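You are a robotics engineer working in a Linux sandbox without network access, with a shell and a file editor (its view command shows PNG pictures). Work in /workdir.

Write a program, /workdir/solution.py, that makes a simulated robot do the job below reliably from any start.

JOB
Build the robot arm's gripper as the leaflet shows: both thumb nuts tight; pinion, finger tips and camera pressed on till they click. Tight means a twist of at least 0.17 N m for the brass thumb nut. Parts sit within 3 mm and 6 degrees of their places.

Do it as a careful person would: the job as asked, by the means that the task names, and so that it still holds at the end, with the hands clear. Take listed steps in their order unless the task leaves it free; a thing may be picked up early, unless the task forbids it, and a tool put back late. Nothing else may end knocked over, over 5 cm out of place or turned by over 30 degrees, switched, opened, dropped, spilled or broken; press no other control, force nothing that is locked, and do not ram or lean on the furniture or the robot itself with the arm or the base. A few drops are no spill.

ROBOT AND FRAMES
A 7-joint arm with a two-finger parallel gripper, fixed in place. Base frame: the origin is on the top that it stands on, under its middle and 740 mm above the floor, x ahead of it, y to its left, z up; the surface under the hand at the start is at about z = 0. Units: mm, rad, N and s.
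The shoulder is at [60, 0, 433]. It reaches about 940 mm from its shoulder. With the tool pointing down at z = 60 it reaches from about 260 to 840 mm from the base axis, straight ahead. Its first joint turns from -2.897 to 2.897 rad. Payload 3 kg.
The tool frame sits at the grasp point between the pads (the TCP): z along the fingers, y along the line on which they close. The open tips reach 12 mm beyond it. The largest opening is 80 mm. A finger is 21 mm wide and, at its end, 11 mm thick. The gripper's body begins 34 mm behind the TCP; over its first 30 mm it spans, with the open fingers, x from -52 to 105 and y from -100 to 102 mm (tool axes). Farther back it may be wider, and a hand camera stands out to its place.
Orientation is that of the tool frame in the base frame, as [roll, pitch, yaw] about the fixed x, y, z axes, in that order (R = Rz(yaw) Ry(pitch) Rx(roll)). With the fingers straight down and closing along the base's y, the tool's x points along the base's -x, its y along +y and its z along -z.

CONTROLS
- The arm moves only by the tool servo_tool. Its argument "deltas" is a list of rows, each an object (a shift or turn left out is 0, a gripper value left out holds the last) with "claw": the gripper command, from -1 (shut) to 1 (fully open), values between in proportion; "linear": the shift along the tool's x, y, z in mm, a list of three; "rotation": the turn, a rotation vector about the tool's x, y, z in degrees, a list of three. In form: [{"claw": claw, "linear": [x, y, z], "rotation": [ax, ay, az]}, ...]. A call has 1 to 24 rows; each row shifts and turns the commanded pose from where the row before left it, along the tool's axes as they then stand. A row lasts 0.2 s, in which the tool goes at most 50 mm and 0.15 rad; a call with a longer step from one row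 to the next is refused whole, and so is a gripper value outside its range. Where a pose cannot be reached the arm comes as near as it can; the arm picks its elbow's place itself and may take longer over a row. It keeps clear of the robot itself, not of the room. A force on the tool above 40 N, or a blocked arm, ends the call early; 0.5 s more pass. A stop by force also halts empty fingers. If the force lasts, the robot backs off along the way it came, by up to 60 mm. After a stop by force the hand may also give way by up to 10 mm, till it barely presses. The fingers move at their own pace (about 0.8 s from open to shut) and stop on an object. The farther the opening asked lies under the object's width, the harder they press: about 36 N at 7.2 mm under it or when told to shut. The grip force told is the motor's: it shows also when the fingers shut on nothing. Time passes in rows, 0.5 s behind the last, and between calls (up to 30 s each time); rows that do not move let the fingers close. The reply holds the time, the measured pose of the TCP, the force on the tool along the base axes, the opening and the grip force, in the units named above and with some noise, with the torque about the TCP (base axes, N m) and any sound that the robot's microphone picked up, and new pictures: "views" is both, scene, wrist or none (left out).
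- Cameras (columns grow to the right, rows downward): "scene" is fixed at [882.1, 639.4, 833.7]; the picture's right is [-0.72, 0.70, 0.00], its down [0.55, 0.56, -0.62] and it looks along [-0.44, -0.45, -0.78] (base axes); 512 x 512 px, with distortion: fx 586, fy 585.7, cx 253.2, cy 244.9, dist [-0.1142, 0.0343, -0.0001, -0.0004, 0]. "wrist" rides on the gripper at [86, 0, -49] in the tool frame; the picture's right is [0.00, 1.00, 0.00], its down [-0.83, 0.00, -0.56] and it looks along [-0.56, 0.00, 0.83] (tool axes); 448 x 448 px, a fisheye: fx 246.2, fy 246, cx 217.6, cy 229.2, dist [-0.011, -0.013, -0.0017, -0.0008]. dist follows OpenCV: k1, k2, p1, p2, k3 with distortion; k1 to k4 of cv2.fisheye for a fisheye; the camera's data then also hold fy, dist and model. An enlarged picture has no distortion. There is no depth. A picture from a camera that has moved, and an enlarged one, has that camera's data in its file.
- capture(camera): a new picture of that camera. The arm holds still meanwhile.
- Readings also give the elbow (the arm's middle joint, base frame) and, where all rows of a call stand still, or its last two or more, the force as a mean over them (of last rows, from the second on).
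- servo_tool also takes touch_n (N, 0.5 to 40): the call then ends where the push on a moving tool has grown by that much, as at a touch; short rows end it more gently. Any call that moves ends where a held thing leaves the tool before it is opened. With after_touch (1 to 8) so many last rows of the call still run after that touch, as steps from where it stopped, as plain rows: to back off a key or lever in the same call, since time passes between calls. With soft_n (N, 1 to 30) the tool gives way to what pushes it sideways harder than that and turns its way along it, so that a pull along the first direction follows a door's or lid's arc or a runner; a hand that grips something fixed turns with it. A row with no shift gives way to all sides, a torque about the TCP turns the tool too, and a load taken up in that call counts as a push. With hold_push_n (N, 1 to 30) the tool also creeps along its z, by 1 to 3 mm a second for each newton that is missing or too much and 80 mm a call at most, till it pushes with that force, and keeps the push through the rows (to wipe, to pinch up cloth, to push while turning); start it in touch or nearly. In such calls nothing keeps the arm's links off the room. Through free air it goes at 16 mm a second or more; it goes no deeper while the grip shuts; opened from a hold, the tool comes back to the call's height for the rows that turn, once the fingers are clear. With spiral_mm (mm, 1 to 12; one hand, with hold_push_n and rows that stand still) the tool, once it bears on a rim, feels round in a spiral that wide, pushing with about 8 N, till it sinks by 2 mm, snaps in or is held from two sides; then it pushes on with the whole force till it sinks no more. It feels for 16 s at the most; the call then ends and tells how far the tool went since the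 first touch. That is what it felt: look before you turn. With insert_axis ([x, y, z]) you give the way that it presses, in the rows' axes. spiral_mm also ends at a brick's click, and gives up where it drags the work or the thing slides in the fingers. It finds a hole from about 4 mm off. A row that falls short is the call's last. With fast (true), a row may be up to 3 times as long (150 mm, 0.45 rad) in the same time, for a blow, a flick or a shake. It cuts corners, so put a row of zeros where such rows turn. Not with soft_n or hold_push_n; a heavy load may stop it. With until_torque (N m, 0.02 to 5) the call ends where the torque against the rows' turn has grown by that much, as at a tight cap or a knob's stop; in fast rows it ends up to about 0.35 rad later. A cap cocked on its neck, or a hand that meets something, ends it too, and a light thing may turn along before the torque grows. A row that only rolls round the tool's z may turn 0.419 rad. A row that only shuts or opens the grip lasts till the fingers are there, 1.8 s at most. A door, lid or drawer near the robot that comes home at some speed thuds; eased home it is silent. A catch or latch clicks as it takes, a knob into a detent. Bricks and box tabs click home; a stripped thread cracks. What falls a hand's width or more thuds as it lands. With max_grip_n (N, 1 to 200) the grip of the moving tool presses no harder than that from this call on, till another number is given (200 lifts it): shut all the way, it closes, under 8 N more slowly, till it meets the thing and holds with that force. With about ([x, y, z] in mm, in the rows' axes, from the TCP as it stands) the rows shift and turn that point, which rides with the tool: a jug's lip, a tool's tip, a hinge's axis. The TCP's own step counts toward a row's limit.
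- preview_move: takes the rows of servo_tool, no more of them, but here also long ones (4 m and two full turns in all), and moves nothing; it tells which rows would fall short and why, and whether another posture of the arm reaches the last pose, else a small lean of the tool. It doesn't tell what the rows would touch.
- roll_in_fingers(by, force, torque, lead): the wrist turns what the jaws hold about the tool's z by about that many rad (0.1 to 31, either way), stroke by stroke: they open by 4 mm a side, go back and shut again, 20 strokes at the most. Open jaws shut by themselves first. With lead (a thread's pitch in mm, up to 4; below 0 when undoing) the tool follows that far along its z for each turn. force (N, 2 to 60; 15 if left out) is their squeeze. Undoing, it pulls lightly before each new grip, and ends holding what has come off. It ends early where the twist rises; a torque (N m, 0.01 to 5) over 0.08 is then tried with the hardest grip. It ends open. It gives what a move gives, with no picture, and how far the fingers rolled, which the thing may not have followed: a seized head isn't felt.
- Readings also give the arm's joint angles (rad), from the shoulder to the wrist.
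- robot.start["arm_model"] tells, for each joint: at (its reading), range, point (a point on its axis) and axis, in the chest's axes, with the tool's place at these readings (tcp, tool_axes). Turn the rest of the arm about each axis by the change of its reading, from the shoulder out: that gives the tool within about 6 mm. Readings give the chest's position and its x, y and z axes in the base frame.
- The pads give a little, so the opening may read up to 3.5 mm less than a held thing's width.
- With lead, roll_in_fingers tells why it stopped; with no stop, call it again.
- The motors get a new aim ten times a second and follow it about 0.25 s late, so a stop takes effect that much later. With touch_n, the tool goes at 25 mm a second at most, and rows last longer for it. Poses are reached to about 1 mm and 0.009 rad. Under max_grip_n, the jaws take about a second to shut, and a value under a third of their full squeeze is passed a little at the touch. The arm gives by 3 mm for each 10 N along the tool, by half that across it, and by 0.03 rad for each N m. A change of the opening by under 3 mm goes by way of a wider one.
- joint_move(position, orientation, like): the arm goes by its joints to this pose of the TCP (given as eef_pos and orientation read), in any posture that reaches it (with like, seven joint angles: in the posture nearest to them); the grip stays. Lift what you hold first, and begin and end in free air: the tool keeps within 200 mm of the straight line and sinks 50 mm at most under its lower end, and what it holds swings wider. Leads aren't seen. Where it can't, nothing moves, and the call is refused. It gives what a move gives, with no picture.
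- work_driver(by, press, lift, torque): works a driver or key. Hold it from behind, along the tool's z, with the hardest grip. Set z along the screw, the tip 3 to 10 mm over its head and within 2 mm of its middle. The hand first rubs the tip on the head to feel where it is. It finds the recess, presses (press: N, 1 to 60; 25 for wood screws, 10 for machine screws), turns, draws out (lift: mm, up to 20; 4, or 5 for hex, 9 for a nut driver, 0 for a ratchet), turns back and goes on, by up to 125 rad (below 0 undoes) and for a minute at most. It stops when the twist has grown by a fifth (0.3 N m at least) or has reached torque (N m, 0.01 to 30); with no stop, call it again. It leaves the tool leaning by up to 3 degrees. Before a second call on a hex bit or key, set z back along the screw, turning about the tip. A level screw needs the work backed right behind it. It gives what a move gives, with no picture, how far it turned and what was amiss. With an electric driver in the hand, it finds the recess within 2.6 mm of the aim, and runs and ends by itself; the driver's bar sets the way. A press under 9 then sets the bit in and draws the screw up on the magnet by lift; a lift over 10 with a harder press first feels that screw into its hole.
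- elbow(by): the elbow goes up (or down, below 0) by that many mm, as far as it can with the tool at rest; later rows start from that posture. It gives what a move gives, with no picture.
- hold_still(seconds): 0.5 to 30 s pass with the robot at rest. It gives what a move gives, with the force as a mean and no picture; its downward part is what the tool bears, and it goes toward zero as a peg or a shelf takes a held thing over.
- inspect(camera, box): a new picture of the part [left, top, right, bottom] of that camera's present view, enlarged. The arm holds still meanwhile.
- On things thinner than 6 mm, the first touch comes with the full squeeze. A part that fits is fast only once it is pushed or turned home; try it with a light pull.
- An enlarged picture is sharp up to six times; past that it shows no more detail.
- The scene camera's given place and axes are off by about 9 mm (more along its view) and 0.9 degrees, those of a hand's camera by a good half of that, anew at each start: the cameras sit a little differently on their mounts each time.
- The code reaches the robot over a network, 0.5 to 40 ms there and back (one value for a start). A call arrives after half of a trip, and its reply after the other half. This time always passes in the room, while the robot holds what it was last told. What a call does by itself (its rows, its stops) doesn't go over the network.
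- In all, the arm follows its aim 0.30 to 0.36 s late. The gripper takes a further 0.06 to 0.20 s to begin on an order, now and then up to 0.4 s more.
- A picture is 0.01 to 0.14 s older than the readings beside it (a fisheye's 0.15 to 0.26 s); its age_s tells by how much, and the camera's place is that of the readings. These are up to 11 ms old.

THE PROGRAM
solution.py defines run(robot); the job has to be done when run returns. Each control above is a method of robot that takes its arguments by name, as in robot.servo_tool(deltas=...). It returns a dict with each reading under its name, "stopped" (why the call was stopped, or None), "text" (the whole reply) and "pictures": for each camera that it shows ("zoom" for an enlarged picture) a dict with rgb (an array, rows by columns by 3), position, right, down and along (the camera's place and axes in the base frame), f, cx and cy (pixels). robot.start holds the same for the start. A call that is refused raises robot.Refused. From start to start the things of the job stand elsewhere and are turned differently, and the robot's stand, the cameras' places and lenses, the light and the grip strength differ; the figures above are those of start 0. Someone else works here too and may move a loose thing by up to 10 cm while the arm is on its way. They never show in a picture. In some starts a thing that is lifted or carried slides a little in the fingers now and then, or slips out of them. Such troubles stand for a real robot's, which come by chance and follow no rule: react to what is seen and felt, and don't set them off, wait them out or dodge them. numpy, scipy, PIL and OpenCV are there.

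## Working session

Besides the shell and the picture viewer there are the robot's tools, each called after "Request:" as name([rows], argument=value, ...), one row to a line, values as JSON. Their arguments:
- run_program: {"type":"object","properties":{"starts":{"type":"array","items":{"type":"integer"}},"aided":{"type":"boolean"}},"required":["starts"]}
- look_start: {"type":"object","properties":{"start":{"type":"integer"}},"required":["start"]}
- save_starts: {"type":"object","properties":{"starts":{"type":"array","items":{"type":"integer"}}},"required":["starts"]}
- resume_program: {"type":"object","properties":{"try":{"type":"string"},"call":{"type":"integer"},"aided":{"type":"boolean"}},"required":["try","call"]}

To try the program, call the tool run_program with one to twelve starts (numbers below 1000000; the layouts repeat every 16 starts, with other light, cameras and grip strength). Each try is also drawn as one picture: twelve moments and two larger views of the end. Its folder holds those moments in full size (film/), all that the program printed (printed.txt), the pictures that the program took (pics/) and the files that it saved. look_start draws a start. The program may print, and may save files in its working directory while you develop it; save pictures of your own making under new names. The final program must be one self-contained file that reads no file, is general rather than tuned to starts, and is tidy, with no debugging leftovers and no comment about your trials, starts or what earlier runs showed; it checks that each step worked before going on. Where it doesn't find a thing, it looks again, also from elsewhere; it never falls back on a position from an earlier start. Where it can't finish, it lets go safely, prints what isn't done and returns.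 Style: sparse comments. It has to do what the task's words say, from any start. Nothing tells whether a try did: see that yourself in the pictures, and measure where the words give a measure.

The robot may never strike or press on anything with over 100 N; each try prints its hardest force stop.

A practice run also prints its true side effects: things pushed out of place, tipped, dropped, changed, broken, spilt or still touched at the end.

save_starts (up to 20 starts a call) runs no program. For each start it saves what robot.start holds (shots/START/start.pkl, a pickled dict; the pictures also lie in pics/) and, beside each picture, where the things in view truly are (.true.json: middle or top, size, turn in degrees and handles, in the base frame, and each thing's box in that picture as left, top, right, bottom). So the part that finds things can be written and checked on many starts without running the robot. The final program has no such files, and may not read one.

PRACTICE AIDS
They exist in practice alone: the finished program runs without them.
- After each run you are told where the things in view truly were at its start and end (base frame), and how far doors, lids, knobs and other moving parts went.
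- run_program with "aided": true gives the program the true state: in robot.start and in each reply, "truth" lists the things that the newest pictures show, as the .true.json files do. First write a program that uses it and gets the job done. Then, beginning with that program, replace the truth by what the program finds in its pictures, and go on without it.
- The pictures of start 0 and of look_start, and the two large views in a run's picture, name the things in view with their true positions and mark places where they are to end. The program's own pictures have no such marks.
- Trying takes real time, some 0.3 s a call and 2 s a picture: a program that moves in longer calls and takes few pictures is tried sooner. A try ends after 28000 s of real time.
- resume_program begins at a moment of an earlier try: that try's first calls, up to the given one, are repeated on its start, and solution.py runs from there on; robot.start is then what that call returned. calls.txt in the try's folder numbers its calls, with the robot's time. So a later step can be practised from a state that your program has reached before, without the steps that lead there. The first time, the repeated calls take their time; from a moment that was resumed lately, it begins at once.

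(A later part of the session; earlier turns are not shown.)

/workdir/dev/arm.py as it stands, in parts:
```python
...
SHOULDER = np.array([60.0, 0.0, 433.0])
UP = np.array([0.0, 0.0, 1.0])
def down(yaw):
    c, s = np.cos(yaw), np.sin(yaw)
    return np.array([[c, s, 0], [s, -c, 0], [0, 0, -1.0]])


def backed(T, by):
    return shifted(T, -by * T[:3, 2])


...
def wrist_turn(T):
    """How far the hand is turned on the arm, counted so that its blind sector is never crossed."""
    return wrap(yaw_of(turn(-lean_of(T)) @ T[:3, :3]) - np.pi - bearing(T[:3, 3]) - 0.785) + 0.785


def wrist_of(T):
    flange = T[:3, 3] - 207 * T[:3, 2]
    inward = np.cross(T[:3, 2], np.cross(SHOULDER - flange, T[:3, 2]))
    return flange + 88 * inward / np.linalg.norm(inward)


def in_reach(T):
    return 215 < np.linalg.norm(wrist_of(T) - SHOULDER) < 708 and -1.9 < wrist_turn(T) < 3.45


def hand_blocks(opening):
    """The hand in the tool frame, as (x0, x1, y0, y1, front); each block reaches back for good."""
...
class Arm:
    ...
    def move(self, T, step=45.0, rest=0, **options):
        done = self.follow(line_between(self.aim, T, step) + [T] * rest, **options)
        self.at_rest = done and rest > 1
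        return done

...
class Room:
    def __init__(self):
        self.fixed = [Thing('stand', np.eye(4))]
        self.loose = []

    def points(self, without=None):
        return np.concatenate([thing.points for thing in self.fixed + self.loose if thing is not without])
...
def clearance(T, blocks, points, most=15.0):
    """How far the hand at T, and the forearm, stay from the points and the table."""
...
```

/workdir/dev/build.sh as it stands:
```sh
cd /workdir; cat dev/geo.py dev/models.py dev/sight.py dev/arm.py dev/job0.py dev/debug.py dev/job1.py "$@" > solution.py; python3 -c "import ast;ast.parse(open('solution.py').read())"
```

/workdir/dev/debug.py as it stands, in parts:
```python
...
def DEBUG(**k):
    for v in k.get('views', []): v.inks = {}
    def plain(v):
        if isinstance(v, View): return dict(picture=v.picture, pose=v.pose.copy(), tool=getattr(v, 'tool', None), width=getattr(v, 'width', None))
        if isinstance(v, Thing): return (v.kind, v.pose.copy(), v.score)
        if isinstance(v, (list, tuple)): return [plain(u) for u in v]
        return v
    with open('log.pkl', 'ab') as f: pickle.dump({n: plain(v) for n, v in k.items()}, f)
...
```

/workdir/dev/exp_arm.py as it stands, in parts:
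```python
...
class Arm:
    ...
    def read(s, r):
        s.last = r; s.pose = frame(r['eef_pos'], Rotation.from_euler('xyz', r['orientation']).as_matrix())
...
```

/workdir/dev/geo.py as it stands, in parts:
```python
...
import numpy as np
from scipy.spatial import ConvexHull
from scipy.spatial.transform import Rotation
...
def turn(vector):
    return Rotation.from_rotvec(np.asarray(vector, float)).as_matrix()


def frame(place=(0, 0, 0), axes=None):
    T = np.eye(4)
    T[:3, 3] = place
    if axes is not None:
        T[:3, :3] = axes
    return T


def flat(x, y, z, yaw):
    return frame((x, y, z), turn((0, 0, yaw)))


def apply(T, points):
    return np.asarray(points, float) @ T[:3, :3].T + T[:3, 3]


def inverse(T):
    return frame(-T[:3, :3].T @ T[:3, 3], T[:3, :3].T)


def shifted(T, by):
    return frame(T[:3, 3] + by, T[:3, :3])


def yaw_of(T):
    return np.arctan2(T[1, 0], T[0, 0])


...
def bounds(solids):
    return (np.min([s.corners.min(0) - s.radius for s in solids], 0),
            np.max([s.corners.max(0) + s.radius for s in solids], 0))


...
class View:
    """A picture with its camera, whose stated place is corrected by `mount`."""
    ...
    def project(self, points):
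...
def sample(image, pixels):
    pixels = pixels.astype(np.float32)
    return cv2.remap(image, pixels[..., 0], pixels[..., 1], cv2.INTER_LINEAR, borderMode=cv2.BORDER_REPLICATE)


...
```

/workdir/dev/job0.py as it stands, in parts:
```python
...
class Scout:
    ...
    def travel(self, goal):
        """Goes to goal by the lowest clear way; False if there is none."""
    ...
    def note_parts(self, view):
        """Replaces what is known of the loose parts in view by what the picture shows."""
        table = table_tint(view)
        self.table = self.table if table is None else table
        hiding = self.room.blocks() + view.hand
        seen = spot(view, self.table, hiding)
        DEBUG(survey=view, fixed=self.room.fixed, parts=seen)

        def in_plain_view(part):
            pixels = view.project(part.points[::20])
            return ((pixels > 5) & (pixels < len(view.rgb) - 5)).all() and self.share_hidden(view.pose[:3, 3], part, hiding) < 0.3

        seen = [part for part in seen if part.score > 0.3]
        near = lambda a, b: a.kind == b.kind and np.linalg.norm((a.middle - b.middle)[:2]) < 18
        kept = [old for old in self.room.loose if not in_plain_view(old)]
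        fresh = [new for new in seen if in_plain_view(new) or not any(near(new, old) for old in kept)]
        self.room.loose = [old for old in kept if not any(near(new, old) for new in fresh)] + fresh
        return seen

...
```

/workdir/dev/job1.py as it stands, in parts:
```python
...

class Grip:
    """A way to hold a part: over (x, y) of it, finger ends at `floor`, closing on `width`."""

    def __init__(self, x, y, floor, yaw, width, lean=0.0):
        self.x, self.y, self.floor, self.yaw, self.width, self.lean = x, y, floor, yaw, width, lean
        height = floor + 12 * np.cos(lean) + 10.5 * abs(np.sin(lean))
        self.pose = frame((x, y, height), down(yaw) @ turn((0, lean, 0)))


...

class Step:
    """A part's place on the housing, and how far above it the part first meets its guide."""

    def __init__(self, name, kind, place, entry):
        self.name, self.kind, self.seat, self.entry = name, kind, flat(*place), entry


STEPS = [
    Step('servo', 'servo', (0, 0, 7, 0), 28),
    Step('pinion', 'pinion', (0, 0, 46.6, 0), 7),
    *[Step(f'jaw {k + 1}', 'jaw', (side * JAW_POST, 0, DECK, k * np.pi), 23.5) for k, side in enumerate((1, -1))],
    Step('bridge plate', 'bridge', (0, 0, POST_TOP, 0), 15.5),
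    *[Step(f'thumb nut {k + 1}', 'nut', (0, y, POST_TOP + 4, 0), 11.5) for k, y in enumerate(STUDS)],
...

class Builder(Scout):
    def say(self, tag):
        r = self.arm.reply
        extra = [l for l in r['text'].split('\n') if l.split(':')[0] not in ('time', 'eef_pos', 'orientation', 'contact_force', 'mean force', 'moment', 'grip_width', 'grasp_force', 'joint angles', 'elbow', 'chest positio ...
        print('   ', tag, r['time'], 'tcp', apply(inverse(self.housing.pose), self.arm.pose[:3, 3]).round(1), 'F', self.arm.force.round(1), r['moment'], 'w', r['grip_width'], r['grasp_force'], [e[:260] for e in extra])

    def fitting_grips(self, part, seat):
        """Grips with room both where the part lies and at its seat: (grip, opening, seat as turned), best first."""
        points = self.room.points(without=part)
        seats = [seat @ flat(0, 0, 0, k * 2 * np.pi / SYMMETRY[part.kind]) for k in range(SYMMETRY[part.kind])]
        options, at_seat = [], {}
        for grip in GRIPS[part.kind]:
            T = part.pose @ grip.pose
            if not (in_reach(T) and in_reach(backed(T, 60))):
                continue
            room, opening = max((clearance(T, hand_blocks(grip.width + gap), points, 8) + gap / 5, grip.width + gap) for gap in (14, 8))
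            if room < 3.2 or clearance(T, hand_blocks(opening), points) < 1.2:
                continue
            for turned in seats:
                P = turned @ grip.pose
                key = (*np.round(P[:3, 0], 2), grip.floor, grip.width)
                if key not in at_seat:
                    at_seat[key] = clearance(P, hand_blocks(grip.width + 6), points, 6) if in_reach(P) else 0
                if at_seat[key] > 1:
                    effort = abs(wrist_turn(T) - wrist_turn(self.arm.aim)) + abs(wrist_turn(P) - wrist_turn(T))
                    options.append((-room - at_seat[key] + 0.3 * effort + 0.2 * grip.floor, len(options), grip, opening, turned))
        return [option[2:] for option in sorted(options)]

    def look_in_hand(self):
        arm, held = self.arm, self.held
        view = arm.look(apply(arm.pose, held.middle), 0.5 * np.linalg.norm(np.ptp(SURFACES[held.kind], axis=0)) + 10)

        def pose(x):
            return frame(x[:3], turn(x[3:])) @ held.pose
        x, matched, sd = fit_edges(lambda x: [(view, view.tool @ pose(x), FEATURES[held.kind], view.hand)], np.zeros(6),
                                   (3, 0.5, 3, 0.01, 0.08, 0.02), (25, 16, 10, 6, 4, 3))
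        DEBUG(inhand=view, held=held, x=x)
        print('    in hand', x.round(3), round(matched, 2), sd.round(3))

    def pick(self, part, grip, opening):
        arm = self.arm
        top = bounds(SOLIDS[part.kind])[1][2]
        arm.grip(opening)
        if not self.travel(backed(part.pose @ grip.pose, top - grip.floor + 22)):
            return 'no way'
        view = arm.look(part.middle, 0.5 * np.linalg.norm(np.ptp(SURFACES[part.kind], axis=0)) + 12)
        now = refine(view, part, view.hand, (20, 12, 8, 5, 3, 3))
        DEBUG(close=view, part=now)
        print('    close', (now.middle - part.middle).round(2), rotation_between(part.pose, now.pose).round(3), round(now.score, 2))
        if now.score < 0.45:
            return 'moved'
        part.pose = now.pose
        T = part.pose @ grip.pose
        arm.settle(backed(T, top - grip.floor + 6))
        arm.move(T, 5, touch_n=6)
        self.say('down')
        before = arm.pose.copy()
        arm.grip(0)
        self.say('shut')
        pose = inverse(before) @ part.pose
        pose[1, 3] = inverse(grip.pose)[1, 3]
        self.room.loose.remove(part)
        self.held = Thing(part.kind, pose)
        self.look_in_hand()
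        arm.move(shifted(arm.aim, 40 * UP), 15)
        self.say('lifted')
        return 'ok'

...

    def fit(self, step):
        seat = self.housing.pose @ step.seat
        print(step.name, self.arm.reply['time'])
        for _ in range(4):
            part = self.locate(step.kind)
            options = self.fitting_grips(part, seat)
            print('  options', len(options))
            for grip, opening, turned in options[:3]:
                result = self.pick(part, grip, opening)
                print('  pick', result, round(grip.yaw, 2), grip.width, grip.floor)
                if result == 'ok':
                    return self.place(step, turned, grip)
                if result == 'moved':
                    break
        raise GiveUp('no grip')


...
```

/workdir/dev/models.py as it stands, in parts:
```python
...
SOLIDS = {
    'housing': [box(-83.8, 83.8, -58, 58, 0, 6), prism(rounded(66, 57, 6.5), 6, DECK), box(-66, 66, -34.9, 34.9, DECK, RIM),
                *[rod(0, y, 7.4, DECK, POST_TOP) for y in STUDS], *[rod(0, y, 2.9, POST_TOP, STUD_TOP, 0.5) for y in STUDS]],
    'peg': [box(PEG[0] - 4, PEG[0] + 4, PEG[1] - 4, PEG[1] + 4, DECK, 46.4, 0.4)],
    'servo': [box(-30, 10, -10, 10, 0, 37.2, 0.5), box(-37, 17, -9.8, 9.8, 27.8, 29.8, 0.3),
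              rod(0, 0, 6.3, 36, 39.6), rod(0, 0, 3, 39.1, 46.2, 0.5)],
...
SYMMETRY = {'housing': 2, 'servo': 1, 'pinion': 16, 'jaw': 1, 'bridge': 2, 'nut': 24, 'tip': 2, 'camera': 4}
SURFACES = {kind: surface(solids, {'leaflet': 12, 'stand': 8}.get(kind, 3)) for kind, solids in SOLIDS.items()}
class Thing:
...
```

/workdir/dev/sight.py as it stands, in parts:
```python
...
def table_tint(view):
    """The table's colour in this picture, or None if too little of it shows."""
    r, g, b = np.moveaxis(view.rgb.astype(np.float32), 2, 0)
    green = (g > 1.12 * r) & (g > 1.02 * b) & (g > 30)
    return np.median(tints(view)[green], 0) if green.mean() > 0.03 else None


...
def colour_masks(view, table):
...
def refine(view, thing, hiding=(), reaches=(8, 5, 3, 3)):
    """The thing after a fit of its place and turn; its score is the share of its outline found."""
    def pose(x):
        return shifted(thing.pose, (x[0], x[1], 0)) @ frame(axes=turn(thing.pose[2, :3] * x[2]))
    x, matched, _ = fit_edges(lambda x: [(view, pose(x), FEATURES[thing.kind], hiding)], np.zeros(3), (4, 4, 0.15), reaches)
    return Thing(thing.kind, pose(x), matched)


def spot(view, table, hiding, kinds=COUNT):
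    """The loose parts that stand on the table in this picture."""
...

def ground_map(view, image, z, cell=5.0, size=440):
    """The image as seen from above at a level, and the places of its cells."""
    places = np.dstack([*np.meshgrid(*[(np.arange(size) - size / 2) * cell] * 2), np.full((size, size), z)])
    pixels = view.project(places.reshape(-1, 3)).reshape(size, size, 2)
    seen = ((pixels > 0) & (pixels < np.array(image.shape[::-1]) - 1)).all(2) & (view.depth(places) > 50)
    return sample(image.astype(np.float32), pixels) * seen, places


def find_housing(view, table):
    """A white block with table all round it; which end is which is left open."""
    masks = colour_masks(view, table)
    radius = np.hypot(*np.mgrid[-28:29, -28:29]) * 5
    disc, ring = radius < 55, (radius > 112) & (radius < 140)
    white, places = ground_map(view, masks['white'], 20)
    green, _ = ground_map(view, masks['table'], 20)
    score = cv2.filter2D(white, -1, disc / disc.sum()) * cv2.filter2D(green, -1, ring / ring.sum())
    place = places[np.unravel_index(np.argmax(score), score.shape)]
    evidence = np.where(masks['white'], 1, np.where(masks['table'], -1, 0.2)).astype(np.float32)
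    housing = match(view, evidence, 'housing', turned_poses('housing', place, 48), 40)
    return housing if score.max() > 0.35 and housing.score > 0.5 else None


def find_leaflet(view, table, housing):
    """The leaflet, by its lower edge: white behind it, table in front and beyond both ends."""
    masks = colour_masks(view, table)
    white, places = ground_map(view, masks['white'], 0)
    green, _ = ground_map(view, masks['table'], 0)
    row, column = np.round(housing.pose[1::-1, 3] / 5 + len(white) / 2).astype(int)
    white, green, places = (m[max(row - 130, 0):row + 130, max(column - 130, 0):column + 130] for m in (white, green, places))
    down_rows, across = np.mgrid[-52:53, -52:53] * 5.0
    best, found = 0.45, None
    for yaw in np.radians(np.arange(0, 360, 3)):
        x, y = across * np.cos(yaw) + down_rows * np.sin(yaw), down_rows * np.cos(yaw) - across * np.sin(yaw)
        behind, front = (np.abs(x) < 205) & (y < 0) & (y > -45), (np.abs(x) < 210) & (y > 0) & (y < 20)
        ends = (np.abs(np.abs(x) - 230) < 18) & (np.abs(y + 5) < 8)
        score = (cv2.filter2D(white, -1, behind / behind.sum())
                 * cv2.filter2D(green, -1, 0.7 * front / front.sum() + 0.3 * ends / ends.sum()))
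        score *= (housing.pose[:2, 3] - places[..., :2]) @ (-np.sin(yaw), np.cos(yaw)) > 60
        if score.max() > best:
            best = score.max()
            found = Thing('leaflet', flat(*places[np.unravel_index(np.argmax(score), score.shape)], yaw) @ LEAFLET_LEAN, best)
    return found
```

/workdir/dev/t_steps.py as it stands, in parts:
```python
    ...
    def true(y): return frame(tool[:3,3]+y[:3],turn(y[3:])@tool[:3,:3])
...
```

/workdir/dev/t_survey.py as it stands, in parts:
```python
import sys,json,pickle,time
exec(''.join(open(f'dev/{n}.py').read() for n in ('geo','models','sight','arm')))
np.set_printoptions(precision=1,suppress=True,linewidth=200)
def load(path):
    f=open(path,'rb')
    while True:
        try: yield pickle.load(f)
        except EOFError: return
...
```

```bash
cd /workdir && python3 - <<'E'
s=open('dev/job1.py').read()
a=s.index('class Grip:'); b=s.index('class Step:')
plan='''

# ---------------------------------------------------------------- choosing a grip

class Grip:
    """A way to hold a part: over (x, y) of it, with the finger ends at height `floor`."""

    def __init__(self, kind, x, y, floor, yaw, lean=0.0):
        self.kind, self.x, self.y, self.floor, self.yaw, self.lean = kind, x, y, floor, yaw, lean
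        self.pose = frame((x, y, floor + 12 * np.cos(lean) + 10.5 * abs(np.sin(lean))), down(yaw) @ turn((0, lean, 0)))

    @property
    def width(self):
        x, y, z = apply(inverse(self.pose), SURFACES[self.kind]).T
        return 2 * np.abs(y[(np.abs(x) < 11) & (z < 12.5) & (np.abs(y) < 32)]).max(initial=0)

    @property
    def depth(self):
        """How far the fingers reach down the part's sides."""
        x, y, z = apply(inverse(self.pose), SURFACES[self.kind]).T
        return 12 - z[(np.abs(x) < 25) & (np.abs(y) < 25)].min()


def grips(kind, x, y, floor, count=4, first=0.0):
    return [Grip(kind, x, y, floor, first + k * 2 * np.pi / count) for k in range(count)]


GRIPS = {
    'servo': grips('servo', -10, 0, 30.5, 2),
    'pinion': grips('pinion', 0, 0, 2.2, 16, np.pi / 16),
    'jaw': grips('jaw', 0, 0, 26.5),
    'bridge': grips('bridge', 0, 0, 6),
    'nut': grips('nut', 0, 0, 3, 24),
    'tip': grips('tip', 0, 0, 7) + grips('tip', 0, 0, 14),
    'camera': grips('camera', 0, 0, 10) + grips('camera', 0, 0, 14.5),
}
# These do for moving a part, but have no room at its seat.
SPARE_GRIPS = {
    'servo': grips('servo', -10, 0, 18, 2),
    'jaw': [grip for x in (-38, -62) for grip in grips('jaw', x, 22.5, 10, 2)],
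    'bridge': [grip for y in (-48, -35, 35, 48) for grip in grips('bridge', 0, y, 0.8, 2, np.pi / 2)],
}


def room_to_grip(part, grip, points):
    """The opening to come in with, and the room that it leaves."""
    T = part.pose @ grip.pose
    if not (in_reach(T) and in_reach(backed(T, grip.depth + 20))):
        return 0, 0
    for gap in (14, 8):
        opening = grip.width + gap
        room = clearance(T, hand_blocks(opening), points, 8)
        if room > (3 if gap > 8 else 1.2):
            return opening, (room - (gap < 14)) * (clearance(T, hand_blocks(opening), part.points, 2) > 1)
    return 0, 0


def fitting_grips(room, part, seat, wrist):
    """Grips with room where the part lies and at its seat, best first: (grip, opening, seat as turned)."""
    points = room.points(without=part)
    seats = [seat @ flat(0, 0, 0, k * 2 * np.pi / SYMMETRY[part.kind]) for k in range(SYMMETRY[part.kind])]
    options, at_seat = [], {}
    for grip in GRIPS[part.kind]:
        opening, space = room_to_grip(part, grip, points)
        for turned in seats if space > 0 else ():
            T, P = part.pose @ grip.pose, turned @ grip.pose
            key = (*np.round(P[:3, 0], 2), grip.floor, round(grip.width))
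            if key not in at_seat:
                at_seat[key] = clearance(P, hand_blocks(grip.width + 6), points, 6) if in_reach(P) else 0
            if at_seat[key] > 1:
                effort = abs(wrist_turn(T) - wrist) + abs(wrist_turn(P) - wrist_turn(T))
                options.append((0.3 * effort + 0.3 * grip.floor - space - at_seat[key], len(options), grip, opening, turned))
    return [option[2:] for option in sorted(options)]


def shifting_grips(room, part):
    """Grips, leaning or askew if need be, that do for moving the part elsewhere: (grip, opening)."""
    points = room.points(without=part)
    skews = (0,) if part.kind in ('nut', 'pinion') else (0, -0.25, 0.25, -0.5, 0.5)
    ways = sorted(((abs(lean) + 2.5 * abs(skew), lean, skew) for lean in (0, -0.25, 0.25, -0.5, 0.5, 0.75) for skew in skews))
    options = []
    for awkward, lean, skew in ways:
        for rank, plain in enumerate((GRIPS[part.kind], SPARE_GRIPS.get(part.kind, ()))):
            for base in plain:
                grip = Grip(part.kind, base.x, base.y, base.floor, base.yaw + skew, lean)
                opening, space = room_to_grip(part, grip, points)
                if space > 0:
                    stretch = max(np.linalg.norm(wrist_of(part.pose @ grip.pose) - SHOULDER) - 690, 0)
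                    options.append((awkward + 0.3 * rank + 0.02 * stretch - 0.12 * space, len(options), grip, opening))
        if len(options) > 8:
            break
    return [option[2:] for option in sorted(options)]


def free_places(room, part, grip, seat):
    """Poses on bare table where the part can be set down with this grip and taken up again to be fitted."""
    size = np.linalg.norm(np.ptp(SURFACES[part.kind], axis=0)[:2]) / 2
    points = room.points(without=part)
    bare = cv2.distanceTransform(room.bare.astype(np.uint8), cv2.DIST_L2, 5) * CELL
    places = GROUND[::6, ::6][bare[::6, ::6] > size + 30]
    out = np.linalg.norm(places[:, :2] - SHOULDER[:2], axis=1)
    places = places[(out > 320) & (out < 660)]
    gaps = cKDTree(points[:, :2]).query(places[:, :2])[0] - size
    effort = np.linalg.norm(places - part.middle, axis=1) + 0.5 * np.linalg.norm(places - seat[:3, 3], axis=1) - 3 * np.minimum(gaps, 80)
    middle = np.mean(bounds(SOLIDS[part.kind]), 0) * (1, 1, 0)
    for i in [i for i in np.argsort(effort) if gaps[i] > 25][:25]:
        for spin in (0, 0.5, -0.5, 1, -1, 1.6, -1.6, 2.3, -2.3, 3.1):
            there = Thing(part.kind, frame(places[i], turn((0, 0, spin)) @ part.pose[:3, :3]) @ frame(-middle))
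            there.pose[2, 3] = part.pose[2, 3]
            T = there.pose @ grip.pose
            if in_reach(T) and in_reach(backed(T, 80)) and clearance(T, hand_blocks(grip.width + 14), points) > 2.5:
                others = Room()
                others.fixed, others.loose = room.fixed, [other for other in room.loose if other is not part]
                if fitting_grips(others, there, seat, 0):
                    yield there.pose
                    break
'''
open('dev/plan.py','w').write(plan)
s=s[:a]+s[b:]
a=s.index('    def fitting_grips'); b=s.index('    def look_in_hand')
s=s[:a]+s[b:]
s=s.replace("self.fitting_grips(part, seat)","fitting_grips(self.room, part, seat, wrist_turn(self.arm.aim))")
s=s.replace("        top = bounds(SOLIDS[part.kind])[1][2]\n","").replace("top - grip.floor + 22","grip.depth + 20").replace("top - grip.floor + 6","grip.depth + 5")
s=s.replace("""            for grip, opening, turned in options[:3]:""","""            if not options:
                self.shift(part, seat)
            for grip, opening, turned in options[:3]:""")
s=s.replace("""    def fit(self, step):""","""    def shift(self, part, seat):
        arm = self.arm
        for grip, opening in shifting_grips(self.room, part)[:4]:
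            there = next(free_places(self.room, part, grip, seat), None)
            print('  shift', grip.x, grip.y, grip.floor, round(grip.yaw, 2), grip.lean, None if there is None else there[:2, 3].round())
            if there is None:
                continue
            result = self.pick(part, grip, opening)
            if result == 'moved':
                return
            if result == 'ok':
                T = there @ inverse(self.held.pose)
                print('    travel', self.travel(shifted(T, 25 * UP)))
                arm.move(shifted(T, -2 * UP), 5, touch_n=3)
                self.say('set down')
                arm.grip(opening)
                self.held = None
                arm.move(backed(arm.aim, grip.depth + 20), 15)
                self.room.loose.append(Thing(part.kind, there))
                return

    def fit(self, step):""")
open('dev/job1.py','w').write(s)
s=open('dev/geo.py').read().replace("import ConvexHull","import ConvexHull, cKDTree"); open('dev/geo.py','w').write(s)
s=open('dev/sight.py').read()
a=s.index('def ground_map'); b=s.index('def find_housing')
s=s[:a]+'''CELL = 5.0
GROUND = np.dstack([*np.meshgrid(*[np.arange(-220, 220) * CELL] * 2), np.zeros((440, 440))])


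def ground_map(view, image, z=0.0):
    """The image as seen from above, at a level, in the cells of GROUND."""
    places = GROUND + (0, 0, z)
    pixels = view.project(places.reshape(-1, 3)).reshape(*places.shape[:2], 2)
    seen = ((pixels > 0) & (pixels < np.array(image.shape[::-1]) - 1)).all(2) & (view.depth(places) > 50)
    return sample(image.astype(np.float32), pixels) * seen


'''+s[b:]
s=s.replace("""    white, places = ground_map(view, masks['white'], 20)
    green, _ = ground_map(view, masks['table'], 20)""","""    white, green = ground_map(view, masks['white'], 20), ground_map(view, masks['table'], 20)""").replace("place = places[np.unravel","place = GROUND[np.unravel")
s=s.replace("""    white, places = ground_map(view, masks['white'], 0)
    green, _ = ground_map(view, masks['table'], 0)""","""    white, green = ground_map(view, masks['white']), ground_map(view, masks['table'])""").replace("for m in (white, green, places))","for m in (white, green, GROUND))").replace("[1::-1, 3] / 5","[1::-1, 3] / CELL").replace("-28:29]) * 5","-28:29]) * CELL").replace("-52:53] * 5.0","-52:53] * CELL")
open('dev/sight.py','w').write(s)
s=open('dev/arm.py').read()
s=s.replace("        self.loose = []\n","        self.loose = []\n        self.bare = np.zeros(GROUND.shape[:2], bool)\n").replace("return 215 <","return 220 <")
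open('dev/arm.py','w').write(s)
s=open('dev/job0.py').read()
s=s.replace("        DEBUG(survey=view","        self.room.bare |= ground_map(view, colour_masks(view, self.table)['table']) > 0.5\n        DEBUG(survey=view")
open('dev/job0.py','w').write(s)
E
sed -i 's#dev/job0.py dev/debug.py#dev/plan.py dev/job0.py dev/debug.py#' dev/build.sh
cat > dev/mk_layouts.py <<'E'
import sys,json,pickle,time
exec(''.join(open(f'dev/{n}.py').read() for n in ('geo','models','sight')))
OFF={'servo':((-10,0),np.pi),'jaw':((-35.6,11.4),0)}
NAME={'servo':'servo','jaw':'jaw','plate':'bridge','pinion':'pinion','tip':'tip','nut':'nut','camera':'camera','leaflet':'leaflet'}
out={}
for i in range(16):
    s=pickle.load(open(f'shots/{i}/start.pkl','rb')); v=View(s['pictures']['scene'])
    tb=table_tint(v); H=refine(v,find_housing(v,tb),reaches=(4,3,2,2)); L=find_leaflet(v,tb,H)
    parts=spot(v,tb,H.blocks+L.blocks+Thing('stand',np.eye(4)).blocks)
    T=[]
    for t in json.load(open(f'shots/{i}/pics/000_scene.true.json'))['things']:
        k=NAME[t['name'].split()[-1]]
        if k=='leaflet': continue
        o,dy=OFF.get(k,((0,0),0)); T.append(Thing(k,flat(*t['centre'][:2],0,np.radians(t['yaw'])+dy)@frame((-o[0],-o[1],0))))
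    A=[];B=[]
    for t in T:
        c=[p for p in parts if p.kind==t.kind and np.linalg.norm(p.middle-t.middle)<45 and p.score>.5]
        if c: A.append([*c[0].middle[:2],1]); B.append(t.middle[:2])
    M=np.linalg.lstsq(np.array(A),np.array(B),rcond=None)[0]
    h=np.r_[H.pose[:2,3],1]@M; yaw=np.round(yaw_of(H.pose)/(np.pi/4))*np.pi/4
    if (L.pose[:2,3]-h)@(-np.sin(yaw),np.cos(yaw))>0: yaw+=np.pi
    l=np.r_[L.pose[:2,3],1]@M; L.pose[:2,3]=l
    bare=ground_map(v,colour_masks(v,tb)['table'])>.5
    out[i]=dict(H=flat(*h,0,yaw),L=L.pose,parts=[(t.kind,t.pose) for t in T],bare=bare); print(i,h.round(),round(np.degrees(yaw)))
pickle.dump(out,open('dev/layouts.pkl','wb'))
E
python3 dev/mk_layouts.py | tr '\n' ';'
cat > dev/t_plan.py <<'E'
import sys,json,pickle,time
exec(''.join(open(f'dev/{n}.py').read() for n in ('geo','models','sight','arm','plan')))
src=open('dev/job1.py').read(); exec(src[src.index('class Step'):src.index('class Builder')])
LAY=pickle.load(open('dev/layouts.pkl','rb'))
for i in map(int,sys.argv[1:]):
    d=LAY[i]; room=Room(); room.fixed+=[Thing('housing',d['H']),Thing('peg',d['H']),Thing('leaflet',d['L'])]; room.loose=[Thing(*p) for p in d['parts']]; room.bare=d['bare']
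    line=[]; t0=time.time()
    for step in STEPS:
        seat=d['H']@step.seat
        c=[p for p in room.loose if p.kind==step.kind]; part=min(c,key=lambda p:np.linalg.norm(p.middle-seat[:3,3]))
        o=fitting_grips(room,part,seat,0)
        if o: line.append(f'{step.kind[:3]}')
        else:
            g=shifting_grips(room,part)
            if not g: line.append(f'{step.kind[:3]}:NONE{part.middle[:2].round()}')
            else:
                g,op=g[0]; th=next(free_places(room,part,g,seat),None)
                line.append(f'{step.kind[:3]}:[{part.middle[:2].round()} {g.x},{g.y},{g.floor} yaw{g.yaw:.2f} lean{g.lean} room{room_to_grip(part,g,room.points(part))[1]:.1f} ->{None if th is None else th[:2,3].round()}]')
        room.loose.remove(part); room.fixed.append(Thing(step.kind,seat))
    print(i,' '.join(line),round(time.time()-t0,1))
E
python3 dev/t_plan.py $(seq 0 15)
```

```text
0 [500. 191.] 0;1 [446. 189.] 0;2 [452. 252.] 225;3 [ 416. -288.] 315;4 [501. 191.] 0;5 [449. 141.] 0;6 [ 502. -143.] 180;7 [395. 309.] 45;8 [497. 190.] 0;9 [500. 140.] 0;10 [498. 142.] 0;11 [500. 190.] 0;12 [501. 141.] 0;13 [ 395. -307.] 135;14 [500. 191.] 0;15 [255. 452.] 45;0 ser:[[559. 328.] -10,0,30.5 yaw0.00 lean0 room8.0 ->None] pin jaw jaw:[[782. 256.] -62,22.5,10 yaw3.14 lean0 room8.0 ->[721. 191.]] bri:[[145. 198.] 0,48,0.8 yaw1.57 lean-0.5 room4.4 ->[700.  70.]] nut:[[579. 264.] 0,0,3 yaw0.00 lean0.5 room8.0 ->[640. 310.]] nut tip:[[402. 183.] 0,0,14 yaw3.14 lean-0.25 room5.8 ->[340. 220.]] tip cam 10.3
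1 ser:[[629. 198.] -10,0,30.5 yaw0.00 lean0 room8.0 ->None] pin jaw jaw bri nut:[[399. 275.] 0,0,3 yaw0.26 lean0.5 room8.0 ->[430. 310.]] nut:[[544. 228.] 0,0,3 yaw1.31 lean0.5 room5.3 ->[610. 310.]] tip tip:[[235. 109.] 0,0,7 yaw4.71 lean-0.25 room8.0 ->[220. 310.]] cam 9.4
2 ser:[[275.   6.] -10,0,30.5 yaw3.14 lean-0.25 room8.0 ->None] pin jaw jaw bri nut nut tip tip cam 2.6
3 ser:[[ 493. -200.] -10,0,30.5 yaw3.14 lean-0.5 room8.0 ->None] pin jaw jaw:[[ 673. -553.] 0,0,26.5 yaw0.00 lean-0.25 room8.0 ->None] bri nut nut tip tip:[[255.  31.] 0,0,7 yaw0.00 lean-0.25 room8.0 ->[ 370. -110.]] cam 2.2
4 ser:[[561.  79.] -10,0,30.5 yaw3.14 lean-0.25 room7.0 ->None] pin jaw jaw:[[818. 237.] 0,0,26.5 yaw1.57 lean-0.25 room8.0 ->None] bri nut nut tip:NONE[535. 258.] tip cam 4.9
5 ser:[[480. 297.] -10,0,30.5 yaw3.14 lean0 room8.0 ->None] pin jaw jaw bri:[[144. 135.] 0,48,0.8 yaw4.71 lean0.75 room8.0 ->None] nut nut tip:NONE[454. 212.] tip cam 8.0
6 ser:[[ 253. -129.] -10,0,30.5 yaw0.00 lean0.25 room8.0 ->None] pin jaw jaw bri:[[618. -75.] 0,0,6 yaw3.14 lean0.25 room8.0 ->None] nut nut tip:[[ 599. -165.] 0,0,14 yaw3.14 lean-0.5 room1.5 ->[ 550. -290.]] tip cam 4.7
7 ser:[[422. 164.] -10,0,30.5 yaw0.00 lean0 room8.0 ->None] pin jaw jaw:[[659. 449.] 0,0,26.5 yaw3.14 lean-0.25 room8.0 ->[610. 332.]] bri:NONE[108. 169.] nut nut tip:[[225. 111.] 0,0,7 yaw1.57 lean-0.25 room8.0 ->[190. 310.]] tip cam 4.1
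8 ser:[[553.  80.] -10,0,30.5 yaw3.14 lean-0.5 room8.0 ->None] pin jaw jaw:NONE[860. 235.] bri nut nut:[[401. 216.] 0,0,3 yaw3.14 lean-0.5 room3.4 ->[400.  70.]] tip tip cam 6.2
9 ser:[[728.  74.] -10,0,30.5 yaw0.00 lean0 room8.0 ->None] pin jaw jaw:[[830. 207.] 0,0,26.5 yaw4.71 lean-0.25 room8.0 ->None] bri nut nut tip tip cam 2.1
10 ser:[[656. 285.] -10,0,30.5 yaw3.14 lean0 room8.0 ->None] pin jaw jaw bri:[[183. 137.] 0,48,0.8 yaw1.32 lean-0.5 room7.4 ->None] nut nut tip:[[441. 226.] 0,0,14 yaw3.14 lean-0.25 room7.9 ->[460. 280.]] tip:[[176. 234.] 0,0,14 yaw1.57 lean0.5 room7.8 ->[220. 280.]] cam:[[447. -17.] 0,0,14.5 yaw3.14 lean-0.25 room8.0 ->[490.  10.]] 5.7
11 ser:[[645. 110.] -10,0,30.5 yaw0.00 lean0 room8.0 ->None] pin jaw jaw bri:[[185.  82.] 0,0,6 yaw2.89 lean-0.5 room7.2 ->None] nut nut tip tip cam 2.5
12 ser:[[640. 121.] -10,0,30.5 yaw0.00 lean0 room8.0 ->None] pin jaw jaw bri:[[153. 122.] 0,48,0.8 yaw1.57 lean-0.25 room8.0 ->None] nut nut tip:[[432.  42.] 0,0,14 yaw4.71 lean0.5 room7.7 ->[670.  40.]] tip cam 3.9
13 ser:[[ 477. -414.] -10,0,30.5 yaw0.00 lean0 room8.0 ->None] pin jaw jaw:[[252. -40.] 0,0,26.5 yaw4.71 lean-0.25 room8.0 ->None] bri nut nut:[[ 666. -516.] 0,0,3 yaw0.00 lean-0.25 room8.0 ->[ 580. -380.]] tip:[[ 352. -377.] 0,0,14 yaw1.32 lean0.5 room2.0 ->[ 310. -380.]] tip cam 6.4
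14 ser:[[636. 317.] -10,0,30.5 yaw0.00 lean0 room8.0 ->None] pin jaw:[[467. 290.] -62,22.5,10 yaw0.00 lean0 room8.0 ->[-19. 347.]] jaw bri:[[158. 179.] 0,0,6 yaw-0.50 lean0.75 room6.4 ->None] nut nut tip tip cam 5.5
15 ser:[[100. 371.] -10,0,30.5 yaw0.00 lean0 room8.0 ->None] pin jaw:[[402. 749.] 0,0,26.5 yaw1.57 lean-0.5 room8.0 ->[425. 532.]] jaw:[[536. 660.] 0,0,26.5 yaw0.00 lean-0.25 room8.0 ->[423. 522.]] bri nut nut tip:[[337. 399.] 0,0,14 yaw0.00 lean0.25 room7.6 ->[400. 400.]] tip cam:[[123. 267.] 0,0,10 yaw1.57 lean-0.25 room7.3 ->[ 40. 400.]] 5.8
```

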